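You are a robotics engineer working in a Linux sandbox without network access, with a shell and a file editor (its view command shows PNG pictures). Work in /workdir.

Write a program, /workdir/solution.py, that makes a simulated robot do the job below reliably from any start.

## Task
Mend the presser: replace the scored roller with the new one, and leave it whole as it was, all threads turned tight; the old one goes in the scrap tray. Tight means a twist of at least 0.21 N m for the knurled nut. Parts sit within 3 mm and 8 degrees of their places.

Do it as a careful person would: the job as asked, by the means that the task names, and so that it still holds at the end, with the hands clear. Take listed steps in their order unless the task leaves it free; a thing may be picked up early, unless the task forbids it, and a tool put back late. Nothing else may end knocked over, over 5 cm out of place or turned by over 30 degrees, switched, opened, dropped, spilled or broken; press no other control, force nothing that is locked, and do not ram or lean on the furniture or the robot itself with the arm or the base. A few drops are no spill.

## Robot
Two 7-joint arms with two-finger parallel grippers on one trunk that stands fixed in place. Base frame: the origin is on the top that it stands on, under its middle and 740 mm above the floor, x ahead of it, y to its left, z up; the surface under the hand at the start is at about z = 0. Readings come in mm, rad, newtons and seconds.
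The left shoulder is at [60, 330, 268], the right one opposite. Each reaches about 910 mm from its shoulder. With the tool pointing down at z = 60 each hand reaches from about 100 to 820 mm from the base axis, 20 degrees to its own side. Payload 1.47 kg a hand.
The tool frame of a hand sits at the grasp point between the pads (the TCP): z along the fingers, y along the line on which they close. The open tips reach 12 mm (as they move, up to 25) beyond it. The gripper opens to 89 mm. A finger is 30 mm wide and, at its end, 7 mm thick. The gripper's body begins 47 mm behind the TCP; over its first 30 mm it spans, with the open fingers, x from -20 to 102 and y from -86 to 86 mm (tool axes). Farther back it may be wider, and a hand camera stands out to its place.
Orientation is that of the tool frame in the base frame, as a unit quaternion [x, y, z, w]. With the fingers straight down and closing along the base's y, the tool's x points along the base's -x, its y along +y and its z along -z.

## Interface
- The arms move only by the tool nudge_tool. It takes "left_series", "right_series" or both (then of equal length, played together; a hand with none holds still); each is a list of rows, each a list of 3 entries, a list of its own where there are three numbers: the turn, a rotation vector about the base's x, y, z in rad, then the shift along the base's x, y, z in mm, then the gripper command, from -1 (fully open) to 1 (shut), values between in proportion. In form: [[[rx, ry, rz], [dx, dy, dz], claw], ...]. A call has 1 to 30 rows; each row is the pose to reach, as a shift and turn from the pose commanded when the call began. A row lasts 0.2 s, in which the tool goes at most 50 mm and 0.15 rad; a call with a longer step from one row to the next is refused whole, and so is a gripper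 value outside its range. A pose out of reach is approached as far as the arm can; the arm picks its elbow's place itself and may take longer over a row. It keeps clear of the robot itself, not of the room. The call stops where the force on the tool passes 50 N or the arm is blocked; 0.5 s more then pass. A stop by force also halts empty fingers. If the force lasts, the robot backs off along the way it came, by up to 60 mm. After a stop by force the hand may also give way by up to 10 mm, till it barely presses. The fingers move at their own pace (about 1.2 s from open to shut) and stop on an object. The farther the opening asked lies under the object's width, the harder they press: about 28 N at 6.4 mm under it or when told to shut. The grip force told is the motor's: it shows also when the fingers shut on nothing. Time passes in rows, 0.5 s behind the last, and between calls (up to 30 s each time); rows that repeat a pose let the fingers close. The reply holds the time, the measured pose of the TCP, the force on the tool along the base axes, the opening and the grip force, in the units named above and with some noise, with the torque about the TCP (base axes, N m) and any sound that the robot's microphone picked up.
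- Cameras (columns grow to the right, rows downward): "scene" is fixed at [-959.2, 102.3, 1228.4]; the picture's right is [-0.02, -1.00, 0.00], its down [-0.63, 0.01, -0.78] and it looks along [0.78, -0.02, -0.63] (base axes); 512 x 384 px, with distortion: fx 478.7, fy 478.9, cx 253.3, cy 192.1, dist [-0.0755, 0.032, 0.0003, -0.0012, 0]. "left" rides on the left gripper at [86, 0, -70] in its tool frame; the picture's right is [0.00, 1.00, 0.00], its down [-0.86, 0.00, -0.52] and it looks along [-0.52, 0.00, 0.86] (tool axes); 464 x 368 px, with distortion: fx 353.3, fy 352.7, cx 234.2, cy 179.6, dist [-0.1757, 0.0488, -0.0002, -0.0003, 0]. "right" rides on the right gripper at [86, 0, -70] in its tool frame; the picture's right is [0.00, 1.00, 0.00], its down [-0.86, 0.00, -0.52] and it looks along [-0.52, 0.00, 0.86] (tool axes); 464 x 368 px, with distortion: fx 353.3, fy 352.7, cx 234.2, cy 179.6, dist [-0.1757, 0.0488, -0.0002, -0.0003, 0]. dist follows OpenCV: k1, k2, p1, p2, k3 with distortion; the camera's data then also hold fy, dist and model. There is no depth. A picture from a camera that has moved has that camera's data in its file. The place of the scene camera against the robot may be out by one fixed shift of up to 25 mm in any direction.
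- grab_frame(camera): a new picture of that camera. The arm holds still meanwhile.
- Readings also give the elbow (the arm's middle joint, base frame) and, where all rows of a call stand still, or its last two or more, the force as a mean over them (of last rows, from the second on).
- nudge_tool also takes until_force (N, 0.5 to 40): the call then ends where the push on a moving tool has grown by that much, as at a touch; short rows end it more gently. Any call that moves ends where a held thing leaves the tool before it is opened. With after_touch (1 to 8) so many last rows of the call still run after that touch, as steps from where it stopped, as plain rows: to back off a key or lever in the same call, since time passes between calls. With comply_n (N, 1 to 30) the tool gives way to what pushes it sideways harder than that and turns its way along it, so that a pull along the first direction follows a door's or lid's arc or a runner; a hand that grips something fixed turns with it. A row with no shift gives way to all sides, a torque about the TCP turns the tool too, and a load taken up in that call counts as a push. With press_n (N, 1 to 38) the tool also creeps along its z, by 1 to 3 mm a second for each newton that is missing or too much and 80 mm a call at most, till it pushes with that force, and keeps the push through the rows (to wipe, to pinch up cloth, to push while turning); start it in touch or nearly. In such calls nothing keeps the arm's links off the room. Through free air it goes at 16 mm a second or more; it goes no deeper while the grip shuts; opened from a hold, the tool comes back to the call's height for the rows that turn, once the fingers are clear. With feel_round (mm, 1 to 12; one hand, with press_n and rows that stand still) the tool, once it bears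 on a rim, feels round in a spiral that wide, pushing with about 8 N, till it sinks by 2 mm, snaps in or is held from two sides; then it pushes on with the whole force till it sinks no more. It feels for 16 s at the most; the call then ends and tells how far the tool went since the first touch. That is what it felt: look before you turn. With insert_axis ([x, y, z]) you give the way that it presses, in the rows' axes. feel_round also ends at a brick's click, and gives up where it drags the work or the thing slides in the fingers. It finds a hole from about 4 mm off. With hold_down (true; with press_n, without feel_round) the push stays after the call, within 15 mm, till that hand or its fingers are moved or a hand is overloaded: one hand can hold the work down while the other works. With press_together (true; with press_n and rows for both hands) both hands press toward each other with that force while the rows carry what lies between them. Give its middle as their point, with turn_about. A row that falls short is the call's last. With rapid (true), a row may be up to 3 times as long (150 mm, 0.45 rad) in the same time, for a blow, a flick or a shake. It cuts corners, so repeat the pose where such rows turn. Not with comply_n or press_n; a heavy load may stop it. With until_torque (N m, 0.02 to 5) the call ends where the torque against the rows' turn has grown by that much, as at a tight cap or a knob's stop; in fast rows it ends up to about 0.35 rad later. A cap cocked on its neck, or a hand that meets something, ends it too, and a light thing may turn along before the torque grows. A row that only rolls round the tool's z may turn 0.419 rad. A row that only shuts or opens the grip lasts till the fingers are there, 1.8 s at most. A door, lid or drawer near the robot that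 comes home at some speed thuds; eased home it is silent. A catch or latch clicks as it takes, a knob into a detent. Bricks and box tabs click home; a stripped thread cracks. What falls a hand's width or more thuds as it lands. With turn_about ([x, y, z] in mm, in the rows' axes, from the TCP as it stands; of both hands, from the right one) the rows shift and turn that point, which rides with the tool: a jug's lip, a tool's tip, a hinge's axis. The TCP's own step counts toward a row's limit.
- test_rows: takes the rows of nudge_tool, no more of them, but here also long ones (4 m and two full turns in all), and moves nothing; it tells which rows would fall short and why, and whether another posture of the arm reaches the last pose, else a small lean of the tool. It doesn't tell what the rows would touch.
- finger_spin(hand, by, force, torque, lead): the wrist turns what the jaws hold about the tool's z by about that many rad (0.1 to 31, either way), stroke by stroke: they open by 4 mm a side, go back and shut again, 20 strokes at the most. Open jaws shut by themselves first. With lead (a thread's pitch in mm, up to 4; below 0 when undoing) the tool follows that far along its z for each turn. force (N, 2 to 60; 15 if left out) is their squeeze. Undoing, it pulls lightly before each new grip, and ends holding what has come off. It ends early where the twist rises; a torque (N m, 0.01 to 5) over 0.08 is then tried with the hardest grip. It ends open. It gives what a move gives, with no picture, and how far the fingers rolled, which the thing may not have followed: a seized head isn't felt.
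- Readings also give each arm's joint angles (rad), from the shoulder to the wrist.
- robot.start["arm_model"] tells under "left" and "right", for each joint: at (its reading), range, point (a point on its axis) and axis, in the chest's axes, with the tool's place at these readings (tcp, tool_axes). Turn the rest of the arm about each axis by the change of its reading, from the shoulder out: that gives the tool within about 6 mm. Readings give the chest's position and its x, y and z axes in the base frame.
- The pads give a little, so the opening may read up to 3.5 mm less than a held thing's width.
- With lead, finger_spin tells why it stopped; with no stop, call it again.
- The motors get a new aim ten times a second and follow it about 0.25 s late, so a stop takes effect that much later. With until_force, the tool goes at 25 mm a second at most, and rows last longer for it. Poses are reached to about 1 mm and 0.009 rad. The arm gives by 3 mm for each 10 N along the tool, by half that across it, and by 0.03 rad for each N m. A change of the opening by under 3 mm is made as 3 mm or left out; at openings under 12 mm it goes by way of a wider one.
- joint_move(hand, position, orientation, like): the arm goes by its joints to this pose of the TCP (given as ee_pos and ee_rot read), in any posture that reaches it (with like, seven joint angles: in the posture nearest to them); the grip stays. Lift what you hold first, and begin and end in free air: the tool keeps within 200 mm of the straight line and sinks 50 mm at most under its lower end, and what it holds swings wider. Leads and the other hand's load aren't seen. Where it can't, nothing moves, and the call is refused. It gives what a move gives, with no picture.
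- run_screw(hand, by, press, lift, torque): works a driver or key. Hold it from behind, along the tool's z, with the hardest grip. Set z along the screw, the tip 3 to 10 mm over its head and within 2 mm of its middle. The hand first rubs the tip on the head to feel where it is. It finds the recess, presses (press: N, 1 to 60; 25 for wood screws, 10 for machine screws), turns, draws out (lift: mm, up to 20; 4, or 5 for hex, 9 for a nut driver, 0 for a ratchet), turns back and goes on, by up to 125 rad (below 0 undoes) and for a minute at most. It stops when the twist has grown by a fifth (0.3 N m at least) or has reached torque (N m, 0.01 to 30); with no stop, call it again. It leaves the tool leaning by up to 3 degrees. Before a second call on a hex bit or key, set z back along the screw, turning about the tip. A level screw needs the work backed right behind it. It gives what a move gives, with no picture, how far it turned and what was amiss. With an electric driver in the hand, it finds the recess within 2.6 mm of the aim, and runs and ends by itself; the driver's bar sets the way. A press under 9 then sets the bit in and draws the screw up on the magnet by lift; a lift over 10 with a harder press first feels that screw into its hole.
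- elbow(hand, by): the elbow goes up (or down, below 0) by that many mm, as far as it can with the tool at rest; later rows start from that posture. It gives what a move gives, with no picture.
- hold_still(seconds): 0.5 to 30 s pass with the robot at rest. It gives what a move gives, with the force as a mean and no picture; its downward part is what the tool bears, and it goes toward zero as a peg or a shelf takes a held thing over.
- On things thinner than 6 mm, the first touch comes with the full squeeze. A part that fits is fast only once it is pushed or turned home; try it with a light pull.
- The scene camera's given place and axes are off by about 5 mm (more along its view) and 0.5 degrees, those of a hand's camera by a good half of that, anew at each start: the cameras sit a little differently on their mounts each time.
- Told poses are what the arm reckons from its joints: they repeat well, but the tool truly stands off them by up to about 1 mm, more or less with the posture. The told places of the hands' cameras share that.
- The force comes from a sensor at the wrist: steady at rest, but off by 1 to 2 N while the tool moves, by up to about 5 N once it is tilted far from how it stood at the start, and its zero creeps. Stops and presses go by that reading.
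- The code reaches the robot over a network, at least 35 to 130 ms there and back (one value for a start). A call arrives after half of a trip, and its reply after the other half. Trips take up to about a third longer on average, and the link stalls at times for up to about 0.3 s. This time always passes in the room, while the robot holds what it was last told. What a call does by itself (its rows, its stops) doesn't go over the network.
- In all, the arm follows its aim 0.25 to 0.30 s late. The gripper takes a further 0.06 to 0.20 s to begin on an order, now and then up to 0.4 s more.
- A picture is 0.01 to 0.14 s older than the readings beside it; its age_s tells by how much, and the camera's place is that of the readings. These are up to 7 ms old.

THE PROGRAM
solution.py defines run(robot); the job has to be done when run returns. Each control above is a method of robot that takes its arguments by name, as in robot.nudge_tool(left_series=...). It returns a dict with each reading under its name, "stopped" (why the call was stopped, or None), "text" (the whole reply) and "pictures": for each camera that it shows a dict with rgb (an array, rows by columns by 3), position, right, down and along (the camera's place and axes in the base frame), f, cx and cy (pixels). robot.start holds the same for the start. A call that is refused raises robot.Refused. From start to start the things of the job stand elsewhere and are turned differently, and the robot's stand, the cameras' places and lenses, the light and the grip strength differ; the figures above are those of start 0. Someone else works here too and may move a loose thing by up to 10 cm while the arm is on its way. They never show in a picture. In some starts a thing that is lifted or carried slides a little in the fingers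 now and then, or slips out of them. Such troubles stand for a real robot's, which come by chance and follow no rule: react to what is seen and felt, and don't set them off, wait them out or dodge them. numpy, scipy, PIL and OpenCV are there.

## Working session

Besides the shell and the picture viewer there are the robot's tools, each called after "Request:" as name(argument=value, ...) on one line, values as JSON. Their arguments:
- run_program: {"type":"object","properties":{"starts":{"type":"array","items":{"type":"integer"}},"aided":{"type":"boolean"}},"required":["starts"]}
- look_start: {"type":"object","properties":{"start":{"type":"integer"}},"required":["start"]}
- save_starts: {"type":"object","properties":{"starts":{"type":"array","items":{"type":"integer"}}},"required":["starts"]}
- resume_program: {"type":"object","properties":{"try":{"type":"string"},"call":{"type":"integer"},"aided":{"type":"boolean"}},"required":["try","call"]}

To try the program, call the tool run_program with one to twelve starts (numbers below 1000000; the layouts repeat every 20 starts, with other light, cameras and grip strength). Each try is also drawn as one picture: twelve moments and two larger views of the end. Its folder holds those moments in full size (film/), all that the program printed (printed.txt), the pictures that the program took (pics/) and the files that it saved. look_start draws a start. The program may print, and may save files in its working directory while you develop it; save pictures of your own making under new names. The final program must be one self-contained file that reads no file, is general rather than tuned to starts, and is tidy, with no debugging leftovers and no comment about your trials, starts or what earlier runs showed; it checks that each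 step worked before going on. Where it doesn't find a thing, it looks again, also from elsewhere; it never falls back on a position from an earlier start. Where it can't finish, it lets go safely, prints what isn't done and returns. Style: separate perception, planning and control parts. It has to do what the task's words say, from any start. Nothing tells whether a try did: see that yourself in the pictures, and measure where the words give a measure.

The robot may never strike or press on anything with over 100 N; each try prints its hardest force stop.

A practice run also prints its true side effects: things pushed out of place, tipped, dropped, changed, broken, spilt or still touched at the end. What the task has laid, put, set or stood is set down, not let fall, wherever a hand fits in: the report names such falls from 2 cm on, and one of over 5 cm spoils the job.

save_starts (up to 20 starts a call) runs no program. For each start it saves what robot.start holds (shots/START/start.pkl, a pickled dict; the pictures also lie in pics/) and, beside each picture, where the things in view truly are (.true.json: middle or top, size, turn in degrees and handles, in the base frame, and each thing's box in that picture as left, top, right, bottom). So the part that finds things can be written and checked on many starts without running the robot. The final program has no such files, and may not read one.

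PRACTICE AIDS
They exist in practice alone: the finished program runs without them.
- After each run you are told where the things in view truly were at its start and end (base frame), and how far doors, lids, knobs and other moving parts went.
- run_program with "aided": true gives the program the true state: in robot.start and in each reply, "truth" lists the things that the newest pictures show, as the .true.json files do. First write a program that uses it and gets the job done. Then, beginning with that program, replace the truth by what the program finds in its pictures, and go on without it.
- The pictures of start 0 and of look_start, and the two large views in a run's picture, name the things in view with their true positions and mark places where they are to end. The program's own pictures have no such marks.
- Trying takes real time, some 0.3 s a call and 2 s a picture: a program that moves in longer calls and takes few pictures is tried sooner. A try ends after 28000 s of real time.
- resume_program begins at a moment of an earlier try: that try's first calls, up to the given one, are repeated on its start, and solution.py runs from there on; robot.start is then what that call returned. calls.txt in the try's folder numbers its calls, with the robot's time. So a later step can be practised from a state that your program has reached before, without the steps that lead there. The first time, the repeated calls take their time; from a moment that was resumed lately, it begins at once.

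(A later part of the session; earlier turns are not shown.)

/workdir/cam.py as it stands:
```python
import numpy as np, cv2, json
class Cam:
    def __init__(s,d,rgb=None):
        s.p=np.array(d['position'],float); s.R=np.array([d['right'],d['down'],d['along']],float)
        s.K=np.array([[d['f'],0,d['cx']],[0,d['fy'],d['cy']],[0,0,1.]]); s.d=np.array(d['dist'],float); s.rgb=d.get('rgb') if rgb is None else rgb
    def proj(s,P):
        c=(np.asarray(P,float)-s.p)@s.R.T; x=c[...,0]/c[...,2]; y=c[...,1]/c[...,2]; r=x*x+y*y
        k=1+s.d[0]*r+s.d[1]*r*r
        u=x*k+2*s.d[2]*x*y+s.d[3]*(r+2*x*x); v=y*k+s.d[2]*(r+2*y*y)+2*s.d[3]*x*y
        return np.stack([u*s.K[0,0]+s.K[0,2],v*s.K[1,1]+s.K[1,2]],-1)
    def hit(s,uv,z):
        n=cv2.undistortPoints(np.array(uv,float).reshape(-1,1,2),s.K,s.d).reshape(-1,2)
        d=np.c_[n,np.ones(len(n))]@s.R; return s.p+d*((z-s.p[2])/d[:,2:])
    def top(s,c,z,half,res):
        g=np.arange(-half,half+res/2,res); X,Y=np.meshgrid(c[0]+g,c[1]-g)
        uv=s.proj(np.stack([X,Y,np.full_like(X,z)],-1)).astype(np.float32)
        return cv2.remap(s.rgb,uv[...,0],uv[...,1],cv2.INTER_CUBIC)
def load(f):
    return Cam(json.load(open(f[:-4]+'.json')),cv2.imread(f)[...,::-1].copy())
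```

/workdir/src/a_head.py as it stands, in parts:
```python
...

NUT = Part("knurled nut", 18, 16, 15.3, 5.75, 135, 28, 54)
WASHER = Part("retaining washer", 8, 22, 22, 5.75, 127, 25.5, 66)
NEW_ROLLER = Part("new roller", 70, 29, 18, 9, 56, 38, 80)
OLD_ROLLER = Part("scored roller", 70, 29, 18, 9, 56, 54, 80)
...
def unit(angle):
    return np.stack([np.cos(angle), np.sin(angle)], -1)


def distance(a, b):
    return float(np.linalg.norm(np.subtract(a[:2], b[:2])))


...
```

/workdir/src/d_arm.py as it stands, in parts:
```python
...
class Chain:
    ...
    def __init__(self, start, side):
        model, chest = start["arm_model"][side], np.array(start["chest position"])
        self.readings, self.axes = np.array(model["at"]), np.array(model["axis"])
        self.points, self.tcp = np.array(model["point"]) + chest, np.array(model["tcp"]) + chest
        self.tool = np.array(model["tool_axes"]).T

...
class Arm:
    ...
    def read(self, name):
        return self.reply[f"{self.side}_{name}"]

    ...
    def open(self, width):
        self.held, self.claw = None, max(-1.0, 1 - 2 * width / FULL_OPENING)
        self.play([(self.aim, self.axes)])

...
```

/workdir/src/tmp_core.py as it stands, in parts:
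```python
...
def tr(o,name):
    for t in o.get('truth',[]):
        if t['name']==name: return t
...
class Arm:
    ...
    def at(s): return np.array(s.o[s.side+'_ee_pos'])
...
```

View /workdir/pics/m.png

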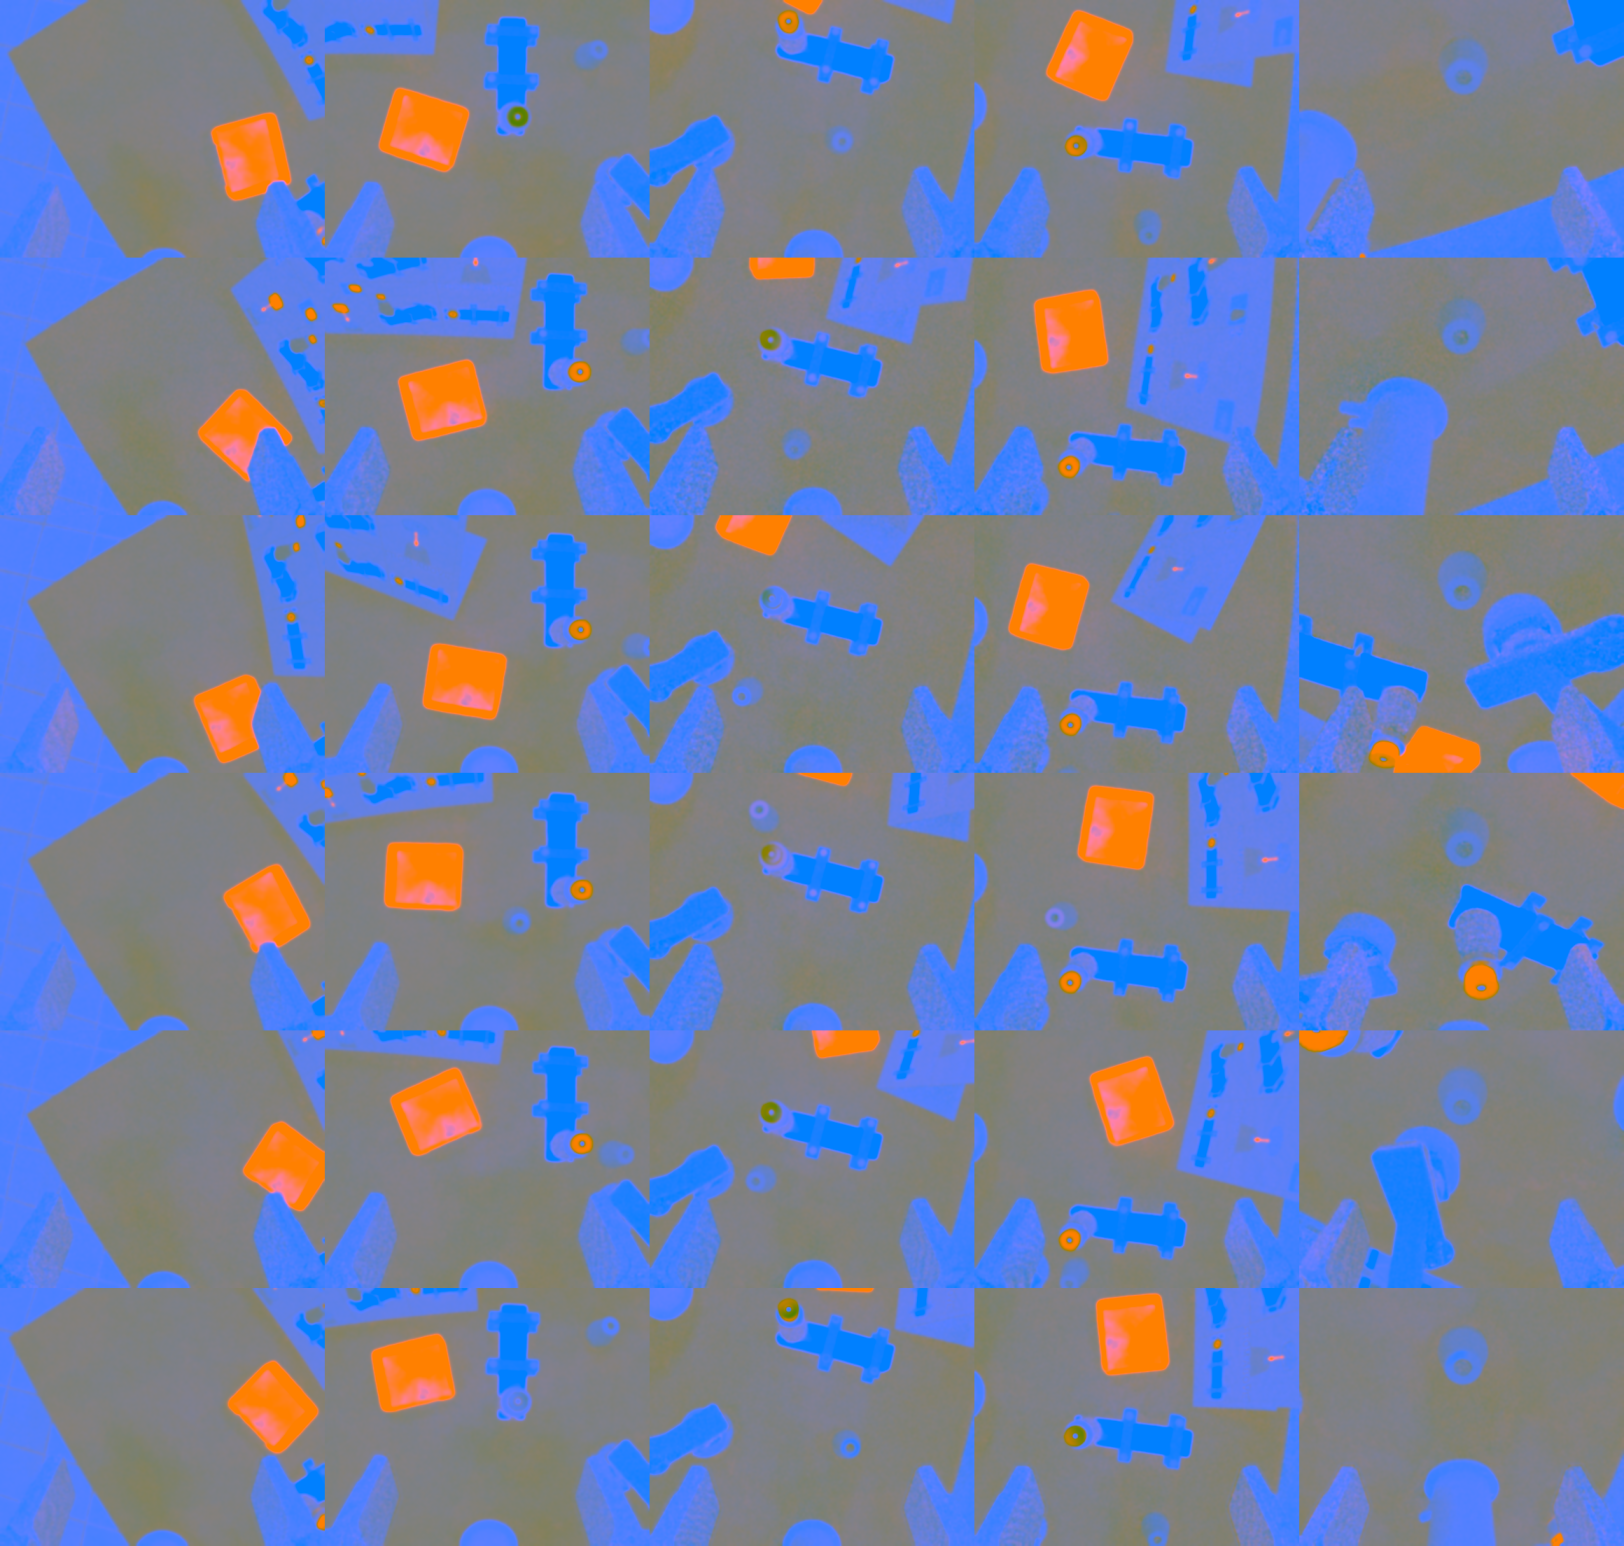

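```bash
cd /workdir && cat > src/b_see.py <<'E'


# ======================================================================================
# Perception
# ======================================================================================

class View:
    """One picture of a hand camera, with its geometry and its colours against the table's."""

    def __init__(self, picture, mount):
        self.picture = picture
        self.remount(mount)
        self.lens = np.array([[picture["f"], 0, picture["cx"]], [0, picture["fy"], picture["cy"]], [0, 0, 1.0]])
        self.dist = np.array(picture["dist"], float)
        rgb = np.asarray(picture["rgb"], np.float32)
        self.sharp = np.sqrt(cv2.GaussianBlur(rgb, (0, 0), 0.7) + 6)
        self.light = np.log(cv2.GaussianBlur(rgb.mean(-1), (0, 0), 0.7) + 6)
        red, green, blue = np.log(cv2.GaussianBlur(rgb, (0, 0), 1.3) + 6).transpose(2, 0, 1)
        tint = np.dstack([red - green, blue - (red + green) / 2])
        table = (self.light > 4) & (np.abs(tint[..., 0]) < 0.25) & (np.abs(tint[..., 1] + 0.28) < 0.22)
        for _ in range(3):
            usual = np.median(tint[table], axis=0) if table.any() else np.zeros(2)
            table = (np.linalg.norm(tint - usual, axis=-1) < 0.05) & (self.light > 3.7)
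        self.redness, self.blueness = cv2.split((tint - usual).astype(np.float32))
        self.bare = cv2.medianBlur(table.astype(np.uint8), 5).astype(np.float32)

    def remount(self, mount):
        told = np.array([self.picture[name] for name in ("right", "down", "along")], float)
        self.position = np.array(self.picture["position"], float) + mount[:3] @ told
        self.axes = Rotation.from_rotvec(mount[3:]).as_matrix() @ told

    def project(self, points):
        local = (points - self.position) @ self.axes.T
        flat = np.clip(local[..., :2] / np.maximum(local[..., 2:], 1), -1.3, 1.3)
        x, y, (k1, k2, p1, p2, k3) = flat[..., 0], flat[..., 1], self.dist
        r = x * x + y * y
        gain = 1 + r * (k1 + r * (k2 + r * k3))
        bent = np.stack([x * gain + 2 * p1 * x * y + p2 * (r + 2 * x * x),
                         y * gain + 2 * p2 * x * y + p1 * (r + 2 * y * y)], -1)
        return bent * self.lens[[0, 1], [0, 1]] + self.lens[:2, 2]

    def hit(self, pixels, z):
        """Where the rays through the pixels meet the level z."""
        flat = cv2.undistortPoints(np.array(pixels, float).reshape(-1, 1, 2), self.lens, self.dist)
        rays = np.insert(flat.reshape(-1, 2), 2, 1, axis=1) @ self.axes
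        return (self.position + rays * (z - self.position[2]) / rays[:, 2:])[:, :2]

    def sample(self, layer, points, outside=0.0):
        """A layer of the picture at a two-dimensional array of points in space."""
        pixels = self.project(points).astype(np.float32)
        return cv2.remap(layer, pixels[..., 0], pixels[..., 1], cv2.INTER_LINEAR, borderValue=[outside] * 3)

    def covers(self, points):
        return self.sample(np.ones_like(self.light), points) > 0.99

    def bare_behind(self, points):
        return self.sample(self.bare, points) > 0.5


def level_grid(centre, z, reach, step):
    """Points of a square at height z; columns run along x and rows along y."""
    steps = np.arange(-int(reach / step), int(reach / step) + 1) * step
    x, y = np.meshgrid(centre[0] + steps, centre[1] + steps)
    return np.dstack([x, y, np.full_like(x, z)])


def correlate(image, kernel):
    return cv2.filter2D(image.astype(np.float32), -1, kernel.astype(np.float32), borderType=cv2.BORDER_CONSTANT)


def ring_mean(image, inner, outer, step):
    """For each point of a level grid, the mean of image over a ring round it."""
    radii = np.linalg.norm(level_grid((0, 0), 0, outer, step), axis=-1)
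    ring = (radii >= inner) & (radii <= outer)
    return correlate(image, ring / ring.sum())


def box_mean(image, yaw, along, across, step):
    """For each point of a level grid, the mean of image over a turned rectangle beside it."""
    grid = level_grid((0, 0), 0, np.hypot(np.abs(along).max(), np.abs(across).max()), step)[..., :2]
    a, b = grid @ unit(yaw), grid @ unit(yaw + np.pi / 2)
    box = (a >= along[0]) & (a <= along[1]) & (b >= across[0]) & (b <= across[1])
    return correlate(image, box / box.sum())


def ramp(value, low, high):
    return np.clip((value - low) / (high - low), 0, 1)


def peak(score):
    return np.unravel_index(score.argmax(), score.shape)


def agreed(views, layer_of, grid):
    """Mean of a layer over the views that cover each point; heights other than the grid's blur."""
    total = sum(view.sample(layer_of(view).astype(np.float32), grid) for view in views)
    return total / np.maximum(sum(view.covers(grid).astype(float) for view in views), 1)


def find_presser(views, centre=(280, 60), step=5.0):
    """The axle's place and the beam's direction: a blue bar with a dark roller and a nut on its end."""
    def layer(z, layer_of):
        return agreed(views, layer_of, level_grid(centre, z, 450, step))

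    blue = layer(BEAM_TOP, lambda view: view.blueness > 0.6)
    bare = layer(BEAM_TOP, lambda view: view.bare)
    nut = ring_mean(layer(NUT.seat + NUT.height, lambda view: (view.blueness < -0.15) | (view.light > 5.3)), 0, 14, step)
    roller = ring_mean(layer(85, lambda view: (1 - view.bare) * (view.blueness < 0.6)), 0, 22, step)
    best = (0.0, None, None)
    for yaw in np.radians(np.arange(0, 360, 5)):
        bar = box_mean(blue, yaw, (30, BEAM_FRONT), (-20, 20), step)
        flanks = sum(box_mean(bare, yaw, (-20, BEAM_FRONT), side, step) for side in ((-70, -35), (35, 70))) / 2
        score = bar * flanks * nut * roller
        if score.max() > best[0]:
            best = (score.max(), level_grid(centre, 0, 450, step)[peak(score)][:2], yaw)
    return best[1:] if best[0] > 0.04 else None


def find_tray(views, centre=(280, 200), reach=500, step=3.0):
    """The tray's middle and turn: a red rectangle of its size with no table showing in it."""
    grid = level_grid(centre, 0.75 * TRAY_RIM, reach, step)
    red = agreed(views, lambda view: (view.redness > 0.3) & (view.blueness > -0.6), grid)
    bare = agreed(views, lambda view: view.bare, grid)
    best = (0.0, None, None)
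    for yaw in np.radians(np.arange(0, 180, 5)):
        score = box_mean(red - bare, yaw, TRAY_HALF[0] * np.array([-1, 1]), TRAY_HALF[1] * np.array([-1, 1]), step)
        if score.max() > best[0]:
            best = (score.max(), grid[peak(score)][:2], yaw)
    return best[1:] if best[0] > 0.35 else None


def roundness(image, radius, step):
    """For each point of a level grid, how much of a circle of that radius round it is an edge."""
    gx, gy = (cv2.Sobel(image, cv2.CV_32F, 1 - k, k) / (8 * step) for k in (0, 1))
    weight = 1 / ((gx * gx + gy * gy).sum(-1) + 0.25 ** 2)
    grid = level_grid((0, 0), 0, radius + 2 * step, step)
    band = np.maximum(0, 1 - np.abs(np.linalg.norm(grid, axis=-1) - radius) / (1.2 * step))
    double = 2 * np.arctan2(grid[..., 1], grid[..., 0])
    return (correlate((gx * gx - gy * gy).sum(-1) * weight, band * np.cos(double))
            + correlate(2 * (gx * gy).sum(-1) * weight, band * np.sin(double))) / band.sum()


def find_face(view, part, z, near, reach):
    """The likeliest place of a part's top face at height z within reach of near, with its score."""
    step = 1.0 if reach > 20 else 0.5
    grid = level_grid(near, z, reach + part.face + 4, step)
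    image = view.sample(view.sharp, grid)

    def face_mean(layer):
        return ring_mean(view.sample(layer, grid), part.bore + 2, part.face - 2, step)

    shape = (np.maximum(roundness(image, part.bore, step), 0) + 0.1) * (np.maximum(roundness(image, part.face, step), 0) + 0.1)
    blueness, light = face_mean(view.blueness), face_mean(view.light)
    depth = light - ring_mean(view.sample(view.light, grid), 0, part.bore - 1.5, step)
    glare = ramp(light, 5.2, 5.4)
    if part is NUT:
        colour = np.maximum(ramp(-blueness, 0.1, 0.3) * ramp(-face_mean(view.redness), -0.6, -0.4), glare)
    elif part is WASHER:
        colour = ramp(blueness, 0.05, 0.12) * ramp(-blueness, -0.6, -0.45) * ramp(light, 3.4, 3.8)
    elif part is NEW_ROLLER:
        colour = ramp(blueness, -0.03, 0.02) * ramp(-blueness, -0.4, -0.3) * ramp(depth, 0.15, 0.5) * ramp(light, 3.8, 4.2)
    else:
        colour = ramp(-light, -4.7, -4.3) * ramp(blueness, 0.0, 0.05)
    score = np.sqrt(shape) * colour * (np.linalg.norm(grid[..., :2] - near[:2], axis=-1) <= reach)
    score *= ring_mean(view.covers(grid), 0, part.bore + 3, step) > 0.99
    return grid[peak(score)][:2], float(score.max())


def fit_face(view, part, z, centre):
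    """Fits the rims of a top face and its bore; gives their middle, the true height and the share that fitted."""
    rays = unit(np.arange(90) * 2 * np.pi / 90)
    scale = 1.0
    for window in (2.5, 1.5, 1.2):
        offsets = np.arange(-window, window + 0.01, 0.1)
        terms, shifts, weights = [], [], []
        for radius in (part.bore, part.face):
            points = np.insert(centre + rays[:, None] * (scale * radius + offsets)[:, None], 2, z, axis=-1)
            slope = np.linalg.norm(np.gradient(view.sample(view.sharp, points), axis=1), axis=-1) * 10
            crest = np.maximum(slope - 0.7 * slope.max(1, keepdims=True), 0) + 1e-9
            inside = (np.abs(offsets[slope.argmax(1)]) < window - 0.15) & view.covers(points).all(1)
            terms.append(np.insert(rays, 2, radius, axis=1))
            shifts.append(crest @ offsets / crest.sum(1))
            weights.append(inside * ramp(slope.max(1), 0.2, 1.0))
        terms, shifts, weights = np.vstack(terms), np.hstack(shifts), np.hstack(weights)
        change, trust = np.zeros(3), weights
        for tolerance in (1.5, 0.8, 0.4, 0.3, 0.3):
            trust = weights / (1 + ((shifts - terms @ change) / tolerance) ** 2) ** 2
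            change = np.linalg.solve(terms.T * trust @ terms + 0.1 * np.eye(3), terms.T * trust @ shifts)
        centre, scale = centre + change[:2], scale + change[2]
    return centre, view.position[2] - (view.position[2] - z) / scale, float(trust.mean())


def calibrate(views, pixels, axle):
    """The axle's place and the camera's true mounting, from views of the nut from all round."""
    def errors(unknown):
        misses = []
        for view, pixel in zip(views, pixels):
            view.remount(unknown[2:])
            misses.append(view.project(at(unknown, NUT.seat + NUT.height)) - pixel)
        return np.r_[np.hstack(misses) / 0.4, unknown[2:] / np.repeat([3.0, 0.005], 3)]

    fit = least_squares(errors, np.r_[axle, np.zeros(6)], loss="soft_l1", x_scale=np.repeat([1, 1, 0.003], [2, 3, 3]))
    return fit.x[:2], fit.x[2:], 0.4 * np.abs(errors(fit.x)[:-6]).max()
E
cat > dev.py <<'E'
import pickle,glob,json,numpy as np,cv2,time
exec(''.join(open(f'/workdir/src/{n}.py').read() for n in ('a_head','b_see','c_plan')))
def tru(d,name):
    for t in d.get('truth') or []:
        if t['name']==name: return t
E
cat > t3.py <<'E'
from dev import *
for s in range(10):
    S=pickle.load(open(f'runs/010_start{s}/shots.pkl','rb')); Z=np.zeros(6)
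    t0=time.time(); V=[View(d,Z) for d in S[:4]]
    T={}
    for d in S[:4]:
        for t in d['truth']: T[t['name']]=t
    ax,yaw=find_presser(V); tr=find_tray(V)
    ro=[find_face(v,NEW_ROLLER,70,v.hit([[232,180]],70)[0],330) for v in V]
    print(s,'presser',ax-T['knurled nut']['centre'][:2],round(np.degrees(yaw)),'tray',tr[0]-T['scrap tray']['centre'][:2],round((np.degrees(tr[1])-T['scrap tray']['yaw']+90)%180-90),[(int(distance(p,T['roller']['centre'])),round(sc,2)) for p,sc in ro],round(time.time()-t0,1))
    for side in ('right','left'):
        D=[d for d in S if d['tag']=='nut' and d['side']==side]
        if not D: continue
        V=[View(d,Z) for d in D]; px=[]; out=[]
        for v in V:
            c,sc=find_face(v,NUT,153,ax,15); c,z,q=fit_face(v,NUT,153,c); px.append(v.project(at(c,153))); out.append((round(sc,2),round(z-153,1),round(q,2)))
        a,m,e=calibrate(V,px,ax)
        print('   ',side,np.round(a,2),np.round(m[:3],1),np.round(np.degrees(m[3:]),2),'res',round(e,2),[tuple(map(float,o)) for o in out])
        if side=='right':
            for d in S:
                if d['tag']=='roller':
                    v=View(d,m); c,sc=find_face(v,NEW_ROLLER,70,d['pos'],130); c,z,q=fit_face(v,NEW_ROLLER,70,c); print('        roller',np.round(c-T['roller']['centre'][:2],2),round(sc,2),round(z-70,1),round(q,2),end='')
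            print()
E
python t3.py
```

```text
0 presser [-4.  4.] 315 tray [-2.  3.] 1 [(362, 0.24), (3, 1.07), (2, 1.05), (2, 1.03)] 2.6
    right [259.23  81.01] [-0.4  1.6  1.5] [ 0.05 -0.3  -0.15] res 1.2 [(1.02, 3.5, 0.35), (0.99, -3.2, 0.23), (0.9, -2.8, 0.24), (0.93, 1.9, 0.34), (0.99, 1.4, 0.33), (0.99, -3.2, 0.43)]
        roller [ 0.45 -0.46] 1.07 -4.9 0.45        roller [0.54 0.09] 1.05 -5.6 0.4
    left [258.67  80.78] [ 1.1 -4.3  0.1] [-0.06 -0.03  0.  ] res 0.18 [(0.91, 5.1, 0.21), (0.92, 6.1, 0.24), (0.96, 5.5, 0.2), (0.95, 5.3, 0.23)]
1 presser [2. 5.] 315 tray [4. 6.] -1 [(522, 0.52), (602, 0.37), (2, 1.0), (475, 0.31)] 2.5
    right [188.15  10.08] [3.1 1.9 3.1] [-0.1   0.05  0.07] res 0.67 [(1.01, 4.9, 0.29), (0.99, 2.5, 0.29), (0.88, -1.5, 0.24), (0.9, 3.1, 0.32), (0.98, 3.0, 0.28), (0.97, -0.9, 0.35)]
        roller [ 0.83 -1.16] 1.06 -4.4 0.68        roller [ 0.88 -0.87] 0.89 -3.2 0.35
2 presser [2. 5.] 315 tray [0. 3.] -1 [(499, 0.25), (2, 1.06), (4, 1.04), (362, 0.36)] 2.6
    right [187.92  10.33] [1.1 3.5 2.8] [ 0.01 -0.14 -0.06] res 1.45 [(1.01, 4.1, 0.36), (0.98, 1.1, 0.26), (0.9, -2.2, 0.23), (0.89, 1.4, 0.28), (0.97, 1.4, 0.29), (0.93, -2.2, 0.38)]
        roller [-1.   -0.16] 1.04 -7.6 0.43        roller [-0.67  0.87] 0.88 -2.5 0.31
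3 presser [2. 5.] 315 tray [1. 2.] -2 [(651, 0.49), (424, 0.32), (2, 1.05), (423, 0.35)] 2.5
    right [187.93   9.28] [0.4 0.3 1.3] [ 0.09 -0.11 -0.05] res 1.19 [(1.01, 3.8, 0.37), (0.97, -2.1, 0.22), (0.9, -0.1, 0.24), (0.89, 2.3, 0.28), (0.97, -3.0, 0.21), (0.94, -2.4, 0.43)]
        roller [ 1.29 -0.38] 1.03 -4.4 0.41        roller [ 0.9  -0.78] 0.83 -3.5 0.36
    left [188.06   9.51] [ 0.3  0.9 -0.1] [ 0.03 -0.01 -0.  ] res 1.72 [(0.86, -5.0, 0.21), (0.95, -5.4, 0.38), (0.9, -2.8, 0.26), (0.85, -3.6, 0.23)]
4 presser [ 1. -1.] 315 tray [ 0. -2.] -1 [(573, 0.24), (6, 1.06), (2, 1.04), (453, 0.27)] 2.3
    right [258.57  80.3 ] [-1.6 -0.5  2.2] [0.32 0.28 0.12] res 0.98 [(1.01, 6.2, 0.34), (0.97, 1.3, 0.24), (0.89, 0.8, 0.23), (0.88, 4.7, 0.28), (0.98, 2.4, 0.29), (0.96, 0.6, 0.56)]
        roller [-0.79 -1.4 ] 1.05 -3.9 0.4        roller [-0.07 -0.44] 0.96 -1.1 0.33
    left [258.52  80.7 ] [ 2.5 -2.9  0.3] [-0.05 -0.05 -0.  ] res 0.78 [(0.89, -2.2, 0.21), (0.91, 2.6, 0.24), (0.98, -0.2, 0.22), (0.9, -2.1, 0.22)]
5 presser [2. 5.] 315 tray [0. 0.] 1 [(396, 0.25), (1, 1.04), (3, 1.04), (1, 1.03)] 2.3
    right [188.13   9.82] [-0.9  1.1  6.7] [0.12 0.02 0.01] res 0.53 [(1.02, 7.6, 0.38), (0.97, 5.1, 0.24), (0.92, 1.0, 0.24), (0.88, 6.2, 0.31), (0.98, 3.7, 0.22), (0.96, 2.3, 0.44)]
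        roller [ 0.45 -1.18] 1.06 -5.8 0.48        roller [ 0.25 -0.36] 0.96 -1.3 0.43
    left [188.11   9.35] [ 1.1 -0.1 -0.3] [-0.01 -0.03 -0.  ] res 0.83 [(0.87, -4.8, 0.25), (1.0, -3.2, 0.34), (0.9, -2.7, 0.3), (0.89, -3.6, 0.25)]
6 presser [2. 5.] 315 tray [ 2. -4.] 1 [(527, 0.28), (2, 0.94), (0, 1.04), (537, 0.42)] 2.3
    right [188.53  10.61] [-0.9 -2.2  1.5] [ 0.11 -0.07 -0.06] res 0.49 [(0.99, 5.0, 0.35), (0.95, 0.5, 0.23), (0.86, -0.3, 0.23), (0.86, 0.3, 0.25), (0.95, 0.6, 0.27), (0.95, -0.0, 0.48)]
        roller [0.64 0.9 ] 1.03 -8.7 0.4        roller [0.13 0.18] 0.95 -6.5 0.44
7 presser [2. 0.] 315 tray [ 1. -1.] 0 [(735, 0.19), (280, 0.26), (3, 1.07), (505, 0.29)] 2.6
    right [188.03   9.81] [-1.  -1.4 -1.3] [-0.01  0.26  0.11] res 1.17 [(1.02, 3.0, 0.37), (0.96, -0.4, 0.27), (0.89, -2.7, 0.22), (0.87, 2.6, 0.24), (0.95, -1.0, 0.25), (0.95, -2.1, 0.51)]
        roller [ 1.23 -1.03] 1.04 -6.6 0.45        roller [ 0.02 -0.38] 0.92 -0.3 0.36
8 presser [2. 5.] 315 tray [2. 1.] 0 [(671, 0.2), (5, 1.06), (3, 1.07), (4, 0.41)] 2.4
    right [187.8    9.98] [1.8 2.3 2.6] [-0.06 -0.03  0.01] res 0.49 [(1.0, 4.1, 0.41), (0.99, 1.8, 0.25), (0.9, -0.8, 0.23), (0.9, 2.8, 0.28), (0.97, 1.6, 0.26), (0.97, -2.0, 0.48)]
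        roller [-0.88 -0.42] 1.03 -3.7 0.47        roller [-0.66 -0.26] 0.93 -2.6 0.37
    left [188.72  10.07] [0.7 3.8 0.1] [ 0.06 -0.02  0.  ] res 0.64 [(0.92, -2.0, 0.23), (0.99, -2.2, 0.26), (0.96, 0.5, 0.23), (0.9, -2.5, 0.24)]Traceback (most recent call last):
  File "/workdir/t3.py", line 10, in <module>
    print(s,'presser',ax-T['knurled nut']['centre'][:2],round(np.degrees(yaw)),'tray',tr[0]-T['scrap tray']['centre'][:2],round((np.degrees(tr[1])-T['scrap tray']['yaw']+90)%180-90),[(int(distance(p,T['roller']['centre'])),round(sc,2)) for p,sc in ro],round(time.time()-t0,1))
                                                                                            ~^^^^^^^^^^^^^^
KeyError: 'scrap tray'
```

```bash
cd /workdir && cat > t4.py <<'E'
from dev import *
import cam
tiles=[]
def tile(v,part,z,c):
    c,sc=find_face(v,part,z,c,8); c,zz,q=fit_face(v,part,z,c)
    g=level_grid(c,z,25,1/7); im=v.sample(np.asarray(v.picture['rgb']),g).copy()
    for r in (part.bore,part.face):
        for a in np.arange(0,6.28,.3): cv2.circle(im,tuple(int(x) for x in np.round(175+7*r*unit(a))),1,(255,0,255),-1)
    d=v.position[:2]-c; d=d/np.linalg.norm(d); cv2.circle(im,tuple(int(x) for x in 175+165*d),6,(0,255,0),-1)
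    tiles.append(im[:350,:350])
Z=np.zeros(6)
for s in (0,3,5):
    S=pickle.load(open(f'runs/010_start{s}/shots.pkl','rb'))
    for i in (5,6,7,9): tile(View(S[i],Z),NUT,153,S[i]['pos'])
    tile(View(S[11],Z),NEW_ROLLER,70,S[11]['pos'])
def ld(f):
    d=json.load(open(f+'.json')); d['rgb']=cv2.imread(f+'.png')[...,::-1].copy(); v=View(d,Z)
    right,down,along=v.axes; y=right; x=-0.857*down-0.515*along; z=-0.515*down+0.857*along
    return v,v.position-86*x+70*z
for f,part,dz in (('007_start0/pics/056_right',NUT,-10),('008_start0/pics/192_right',NUT,-10),('008_start0/pics/167_right',WASHER,-18),('008_start0/pics/160_right',WASHER,-18),('007_start0/pics/079_right',WASHER,-14)):
    v,t=ld('runs/'+f); tile(v,part,t[2]+dz,t)
cv2.imwrite('pics/m.png',np.vstack([np.hstack(tiles[i:i+5]) for i in range(0,20,5)])[...,::-1])
E
python t4.py
```

```text
(no output)
```

View /workdir/pics/m.png

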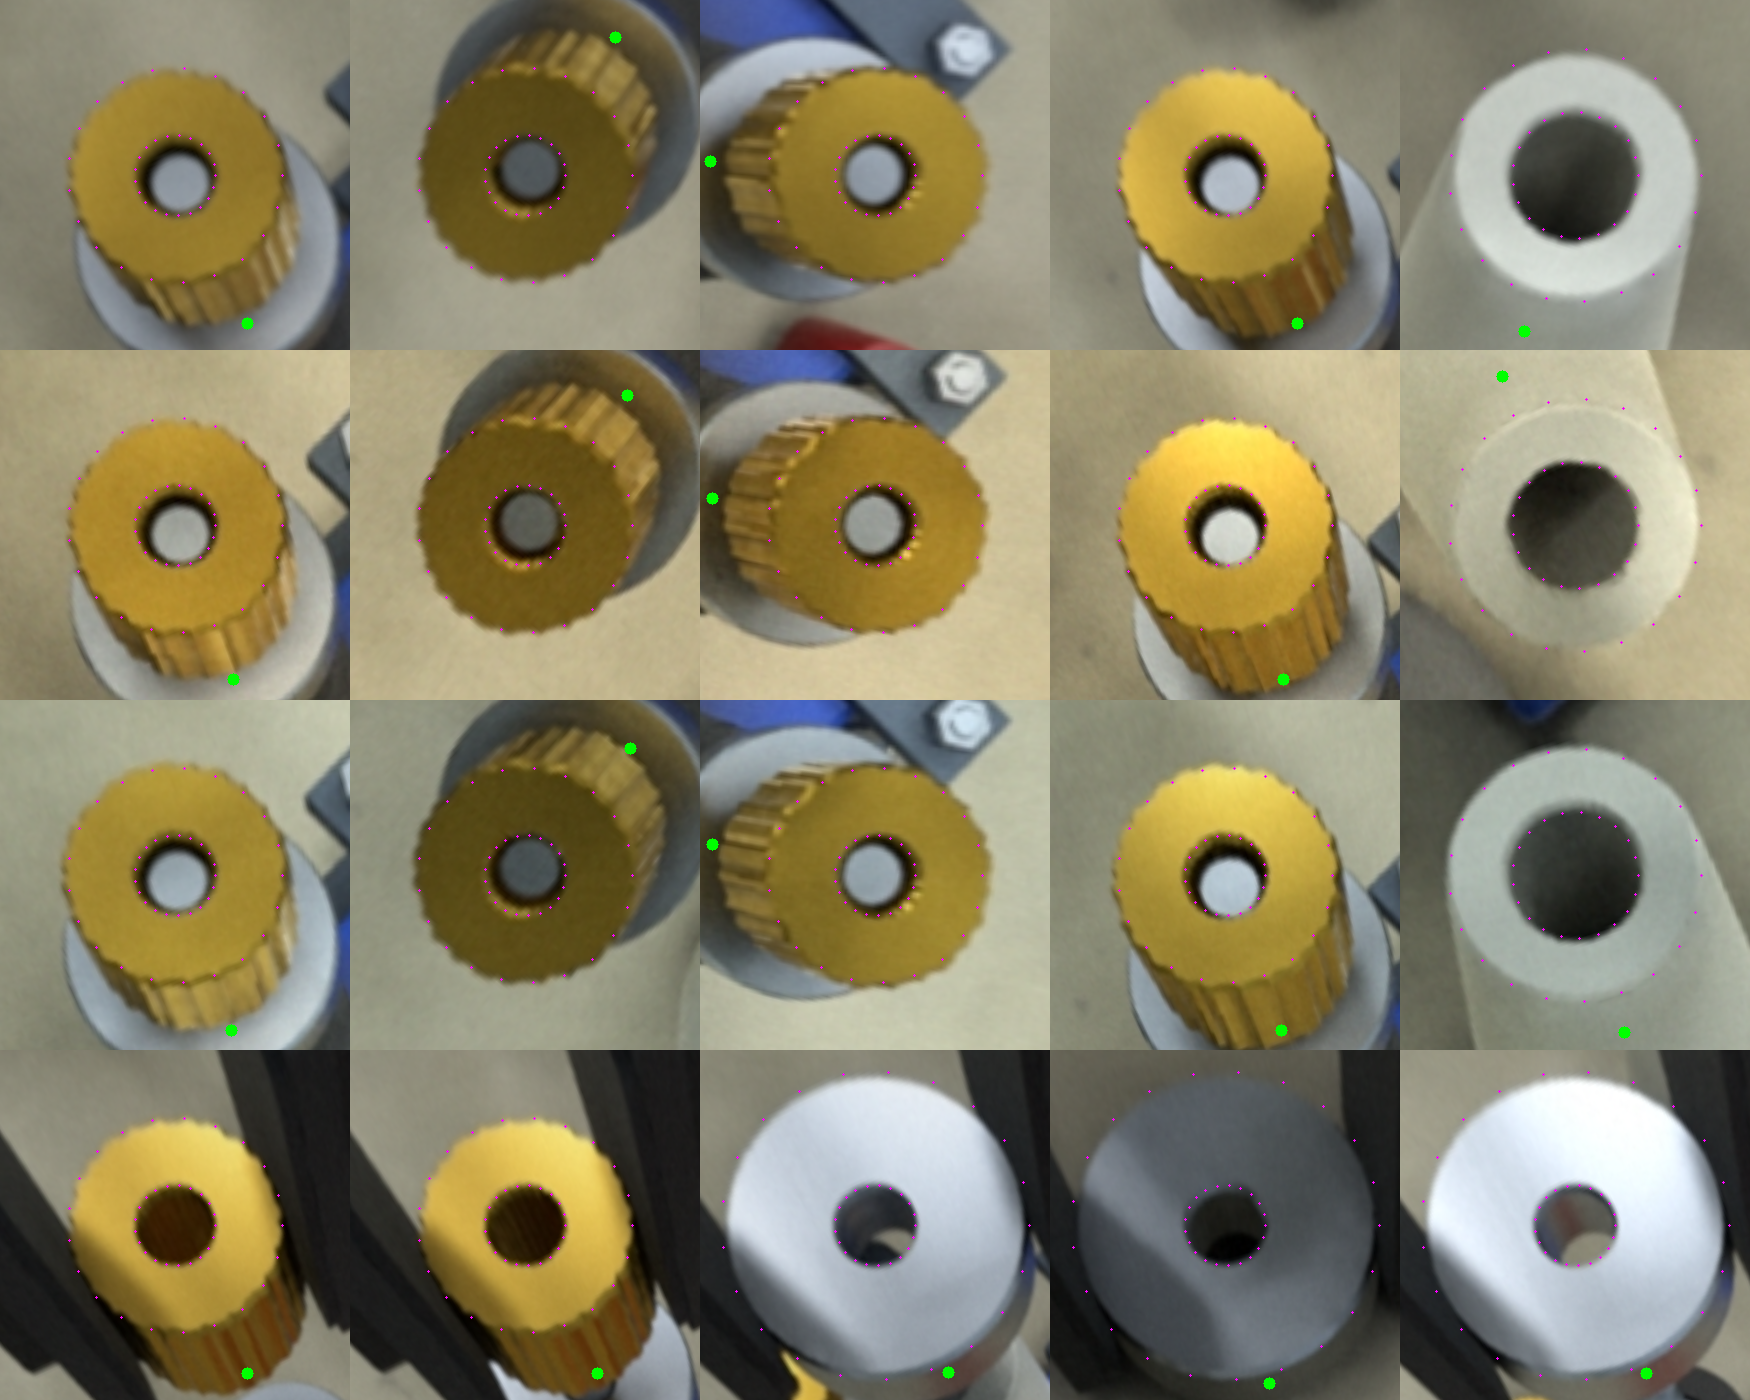

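```bash
cd /workdir && python - <<'E'
import re
s=open('src/b_see.py').read()
a=s.index('def fit_face'); b=s.index('def calibrate')
s=s[:a]+'''def fit_face(view, part, z, centre):
    """Fits the rims of a top face and its bore on the level z.

    Gives their middle, the height that the face's size speaks for, and the share that fitted.
    """
    rays = unit(np.arange(120) * 2 * np.pi / 120)
    terms = np.vstack([np.c_[rays, np.tile(which, (len(rays), 1))] for which in np.eye(2)])
    circles = np.r_[centre, part.bore, part.face]
    for window in (2.0, 1.2, 1.0):
        offsets = np.arange(-window, window + 0.01, 0.1)
        radii = (terms[:, 2:] @ circles[2:])[:, None] + offsets
        points = np.insert(circles[:2] + terms[:, None, :2] * radii[..., None], 2, z, axis=-1)
        change = np.gradient(cv2.blur(view.sample(view.sharp, points), (5, 1)), axis=1) * 10
        slope = np.linalg.norm(change, axis=-1)
        slope[:len(rays)] *= change[:len(rays)].sum(-1) > 0         # a bore is darker than its rim
        crest = np.maximum(slope - 0.7 * slope.max(1, keepdims=True), 0) + 1e-9
        shifts = crest @ offsets / crest.sum(1)
        weights = (ramp(slope.max(1), 0.2, 1.0) * view.covers(points).all(1)
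                   * (np.abs(offsets[slope.argmax(1)]) < window - 0.15))
        update = np.zeros(4)
        for tolerance in (1.5, 0.8, 0.5, 0.4, 0.4):
            trust = weights / (1 + ((shifts - terms @ update) / tolerance) ** 2) ** 2
            update = np.linalg.solve(terms.T * trust @ terms + 0.2 * np.eye(4), terms.T * trust @ shifts)
        circles += update
    height = view.position[2] - (view.position[2] - z) * part.face / circles[3]
    fit_face.last = circles
    return circles[:2], height, float(trust.mean())


'''+s[b:]
open('src/b_see.py','w').write(s)
s=open('src/a_head.py').read()
s=s.replace('16, 15.3, 5.75','16, 15.0, 5.75').replace('22, 22, 5.75','22, 21.2, 5.9').replace('29, 18, 9,','29, 17.4, 9.2,')
open('src/a_head.py','w').write(s)
E
cat > t3.py <<'E'
from dev import *
for s in range(10):
    S=pickle.load(open(f'runs/010_start{s}/shots.pkl','rb')); Z=np.zeros(6)
    T={}
    for d in S:
        for t in d['truth'] or []: T.setdefault(t['name'],t)
    ax=np.array(T['knurled nut']['centre'][:2])
    for side in ('right','left'):
        D=[d for d in S if d['tag']=='nut' and d['side']==side]
        if not D: continue
        m=Z
        for it in range(2):
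          V=[View(d,m) for d in D]; px=[]; out=[]
          for v in V:
            c,sc=find_face(v,NUT,153,ax,15); c,z,q=fit_face(v,NUT,153,c); px.append(v.project(at(c,153))); out.append('%.2f/%.2f/%.2f'%(*fit_face.last[2:],q))
          a,m,e=calibrate(V,px,ax)
        print(s,side,np.round(a-ax,2),np.round(m[:3],1),np.round(np.degrees(m[3:]),2),'res',round(e,2),*out)
        if side=='right':
            for d in S:
                if d['tag']=='roller':
                    v=View(d,m); c,sc=find_face(v,NEW_ROLLER,70,d['pos'],130); c,z,q=fit_face(v,NEW_ROLLER,70,c); print('        roller',np.round(c-T['roller']['centre'][:2],2),round(sc,2),'%.2f/%.2f/%.2f'%(*fit_face.last[2:],q),end='')
            print()
E
python t3.py
```

```text
0 right [ 0.33 -0.12] [-0.4  2.3  1.5] [-0.07 -0.32 -0.15] res 0.65 5.76/15.55/0.86 5.43/15.48/0.78 5.24/15.39/0.73 5.44/15.49/0.75 5.52/15.44/0.79 5.54/14.89/0.68
        roller [ 0.62 -0.52] 1.08 9.10/17.53/0.84        roller [ 0.55 -0.13] 1.07 9.12/17.19/0.79
0 left [-0.11 -0.23] [ 1.1 -3.6  0. ] [-0.06 -0.03  0.  ] res 0.32 5.48/16.30/0.76 5.60/16.32/0.73 5.65/16.39/0.74 5.49/16.36/0.77
1 right [ 0.22 -0.  ] [3.  1.5 0.3] [0.03 0.   0.03] res 0.19 5.80/15.73/0.85 5.58/15.71/0.77 5.42/15.50/0.66 5.61/15.72/0.75 5.55/15.76/0.78 5.62/15.74/0.55
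        roller [ 0.89 -0.84] 1.06 9.01/17.81/0.87        roller [ 0.7  -0.87] 0.94 9.28/17.65/0.71
2 right [0.01 0.44] [1.1 3.4 0.2] [ 0.08 -0.16 -0.07] res 0.77 5.65/15.85/0.83 5.45/15.76/0.73 5.33/15.58/0.69 5.38/15.77/0.74 5.40/15.74/0.73 5.51/15.74/0.57
        roller [-1.07  0.23] 1.06 9.38/17.53/0.83        roller [-1.13  0.81] 0.91 9.35/17.63/0.68
3 right [ 0.23 -0.49] [0.4 1.2 2.2] [-0.13 -0.13 -0.07] res 0.73 5.65/15.55/0.80 5.36/15.45/0.69 5.19/15.25/0.71 5.32/15.44/0.74 5.39/15.44/0.70 5.53/14.82/0.62
        roller [ 1.05 -0.02] 1.05 9.17/17.42/0.77        roller [ 0.82 -0.41] 0.86 9.03/17.27/0.70
3 left [ 0.17 -0.55] [ 0.3  1.2 -0.1] [ 0.03 -0.01  0.  ] res 1.2 5.17/15.24/0.75 5.59/14.90/0.66 5.19/15.27/0.75 5.18/15.24/0.75
4 right [-0.26 -0.74] [-1.4  0.6  3.7] [0.07 0.28 0.11] res 0.41 5.61/15.65/0.78 5.39/15.68/0.73 5.29/15.48/0.68 5.38/15.64/0.70 5.38/15.65/0.69 5.80/14.98/0.73
        roller [-0.97 -1.46] 1.05 9.32/17.50/0.76        roller [-0.45 -0.78] 0.97 9.28/17.45/0.71
4 left [-0.34 -0.44] [ 2.5 -2.5  0.1] [-0.05 -0.05  0.01] res 0.22 5.26/15.49/0.72 5.37/15.47/0.74 5.40/15.55/0.76 5.22/15.36/0.74
5 right [ 0.2  -0.25] [-0.9  1.5  6.8] [ 0.01  0.01 -0.02] res 0.77 5.67/15.58/0.82 5.36/15.52/0.73 5.17/15.30/0.72 5.39/15.50/0.78 5.40/15.49/0.72 5.59/14.99/0.61
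        roller [ 0.37 -1.08] 1.06 9.14/17.46/0.78        roller [ 0.21 -0.97] 1.01 9.19/17.35/0.66
5 left [ 0.33 -0.77] [ 1.1  0.1 -0.4] [-0.01 -0.03  0.  ] res 0.7 5.26/15.25/0.71 5.63/15.16/0.74 5.16/15.26/0.73 5.24/15.17/0.69
6 right [0.52 0.53] [-0.7 -1.   3. ] [-0.15 -0.05 -0.03] res 0.64 5.62/15.54/0.76 5.28/15.48/0.68 5.26/15.50/0.76 5.30/15.38/0.68 5.30/15.51/0.68 5.70/14.77/0.69
        roller [0.9  0.95] 1.07 9.26/17.18/0.80        roller [0.48 0.13] 1.02 9.24/16.94/0.74
7 right [ 0.1  -0.25] [-0.8 -0.4  0. ] [-0.2   0.3   0.12] res 0.36 5.60/15.63/0.78 5.34/15.56/0.69 5.19/15.41/0.73 5.32/15.55/0.73 5.29/15.59/0.68 5.74/14.90/0.70
        roller [ 1.39 -1.12] 1.06 9.30/17.38/0.80        roller [ 0.92 -0.64] 0.94 9.21/17.04/0.70
8 right [-0.09 -0.17] [1.9 2.4 2. ] [-0.05 -0.02  0.01] res 0.47 5.68/15.62/0.82 5.42/15.54/0.77 5.24/15.33/0.70 5.38/15.57/0.73 5.44/15.51/0.75 5.65/15.02/0.65
        roller [-0.91 -0.14] 1.04 9.20/17.62/0.74        roller [-0.83 -0.21] 0.95 9.26/17.58/0.75
8 left [ 0.67 -0.09] [0.8 4.1 0.2] [ 0.06 -0.02  0.01] res 0.6 5.33/15.59/0.73 5.61/15.55/0.65 5.43/15.79/0.73 5.31/15.64/0.73
9 right [ 0.19 -0.38] [ 0.7 -0.7  6.4] [-0.12 -0.19 -0.09] res 0.51 5.69/15.63/0.82 5.34/15.51/0.73 5.23/15.42/0.73 5.33/15.52/0.73 5.37/15.44/0.76 5.68/14.83/0.70
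        roller [ 0.04 -1.04] 1.07 9.13/17.55/0.79        roller [ 0.1  -1.19] 1.0 9.32/17.30/0.68
9 left [-0.1  -0.18] [1.  1.5 0. ] [ 0.03 -0.02  0.  ] res 0.22 5.24/15.20/0.66 5.43/15.38/0.71 5.45/15.36/0.79 5.25/15.31/0.74
```

```bash
cd /workdir && python - <<'E'
s=open('src/b_see.py').read()
s=s.replace('''        change = np.gradient(cv2.blur(view.sample(view.sharp, points), (5, 1)), axis=1) * 10
''','''        profiles = cv2.blur(view.sample(view.sharp, points), (5, 5))     # evens out the knurling
        change = np.gradient(profiles, axis=1) * 10
''').replace('for window in (2.0, 1.2, 1.0):','for window in (2.4, 1.6, 1.4):').replace('slope - 0.7 * slope','slope - 0.5 * slope')
open('src/b_see.py','w').write(s)
s=open('src/a_head.py').read()
s=s.replace('16, 15.0, 5.75','16, 15.3, 5.75')
open('src/a_head.py','w').write(s)
E
python t3.py
```

```text
0 right [ 0.33 -0.12] [-0.3  2.2  1.3] [-0.05 -0.3  -0.15] res 0.63 5.80/15.54/0.89 5.50/15.43/0.80 5.28/15.42/0.76 5.49/15.47/0.75 5.57/15.39/0.80 5.50/14.94/0.64
        roller [ 0.61 -0.51] 1.08 9.12/17.54/0.82        roller [ 0.53 -0.13] 1.07 9.15/17.21/0.80
0 left [-0.1  -0.24] [ 1.1 -3.6  0.1] [-0.06 -0.03  0.  ] res 0.33 5.50/16.28/0.77 5.64/16.30/0.74 5.71/16.32/0.79 5.51/16.31/0.75
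1 right [ 0.24 -0.01] [3.1 1.5 0.3] [0.04 0.01 0.04] res 0.18 5.86/15.68/0.88 5.63/15.66/0.83 5.45/15.60/0.71 5.66/15.68/0.75 5.60/15.70/0.83 5.63/15.71/0.57
        roller [ 0.88 -0.86] 1.06 9.04/17.81/0.85        roller [ 0.71 -0.89] 0.94 9.30/17.66/0.73
2 right [0.01 0.41] [1.1 3.4 0.5] [ 0.08 -0.15 -0.06] res 0.74 5.67/15.78/0.90 5.47/15.71/0.77 5.34/15.65/0.74 5.43/15.75/0.77 5.44/15.67/0.78 5.60/15.63/0.62
        roller [-1.08  0.19] 1.06 9.38/17.52/0.85        roller [-1.12  0.77] 0.91 9.40/17.59/0.74
3 right [ 0.23 -0.52] [0.4 1.1 1.9] [-0.12 -0.13 -0.07] res 0.59 5.68/15.50/0.84 5.43/15.40/0.74 5.22/15.35/0.75 5.38/15.43/0.76 5.46/15.40/0.74 5.50/14.89/0.58
        roller [ 1.   -0.08] 1.05 9.20/17.44/0.76        roller [ 0.8  -0.35] 0.86 9.06/17.20/0.66
3 left [ 0.16 -0.54] [ 0.3  1.3 -0.1] [ 0.03 -0.01  0.  ] res 1.04 5.20/15.28/0.76 5.59/14.99/0.67 5.22/15.20/0.80 5.20/15.31/0.76
4 right [-0.26 -0.74] [-1.4  0.5  3.3] [0.11 0.29 0.11] res 0.5 5.65/15.65/0.86 5.46/15.63/0.75 5.32/15.59/0.72 5.44/15.66/0.73 5.46/15.61/0.73 5.75/15.04/0.69
        roller [-1.   -1.41] 1.05 9.36/17.51/0.78        roller [-0.47 -0.84] 0.97 9.36/17.45/0.75
4 left [-0.32 -0.44] [ 2.5 -2.5  0.1] [-0.05 -0.05  0.01] res 0.22 5.27/15.48/0.76 5.42/15.43/0.73 5.46/15.47/0.80 5.24/15.43/0.78
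5 right [ 0.2  -0.21] [-0.9  1.3  5.7] [ 0.08  0.02 -0.01] res 0.84 5.72/15.61/0.85 5.46/15.59/0.78 5.23/15.43/0.73 5.49/15.57/0.78 5.49/15.56/0.77 5.60/15.32/0.58
        roller [ 0.37 -0.92] 1.06 9.19/17.55/0.77        roller [ 0.19 -1.  ] 1.01 9.29/17.45/0.68
5 left [ 0.35 -0.81] [ 1.1  0.1 -0.4] [-0.01 -0.03  0.  ] res 0.68 5.29/15.33/0.73 5.67/15.18/0.73 5.18/15.23/0.79 5.26/15.29/0.72
6 right [0.54 0.53] [-0.7 -1.   2.5] [-0.13 -0.05 -0.04] res 0.63 5.65/15.54/0.83 5.33/15.51/0.71 5.29/15.53/0.77 5.33/15.34/0.67 5.38/15.48/0.72 5.64/14.89/0.65
        roller [0.8  0.99] 1.07 9.28/17.21/0.83        roller [0.44 0.14] 1.03 9.27/17.00/0.78
7 right [ 0.1  -0.27] [-0.9 -0.5 -0.6] [-0.16  0.29  0.12] res 0.22 5.65/15.62/0.85 5.45/15.54/0.75 5.23/15.50/0.75 5.37/15.55/0.73 5.40/15.57/0.74 5.69/15.00/0.66
        roller [ 1.27 -1.08] 1.06 9.33/17.42/0.82        roller [ 0.92 -0.65] 0.94 9.29/17.16/0.75
8 right [-0.07 -0.15] [1.9 2.2 1.3] [-0.01 -0.02  0.01] res 0.46 5.73/15.67/0.85 5.50/15.56/0.77 5.29/15.48/0.72 5.47/15.59/0.73 5.53/15.53/0.77 5.59/15.27/0.59
        roller [-0.8  -0.17] 1.04 9.23/17.69/0.72        roller [-0.84 -0.17] 0.94 9.34/17.65/0.75
8 left [ 0.67 -0.11] [0.8 4.1 0.2] [ 0.06 -0.02  0.01] res 0.58 5.35/15.63/0.73 5.64/15.64/0.69 5.47/15.71/0.75 5.33/15.71/0.76
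9 right [ 0.21 -0.39] [ 0.7 -0.9  5.8] [-0.08 -0.19 -0.09] res 0.52 5.73/15.58/0.86 5.43/15.51/0.73 5.28/15.51/0.77 5.39/15.59/0.75 5.45/15.48/0.75 5.57/14.95/0.64
        roller [ 0.11 -0.98] 1.06 9.16/17.59/0.77        roller [ 0.05 -1.15] 1.0 9.38/17.38/0.72
9 left [-0.1  -0.19] [1.  1.5 0. ] [ 0.04 -0.02  0.  ] res 0.22 5.28/15.33/0.70 5.48/15.40/0.69 5.50/15.33/0.80 5.29/15.39/0.76
```

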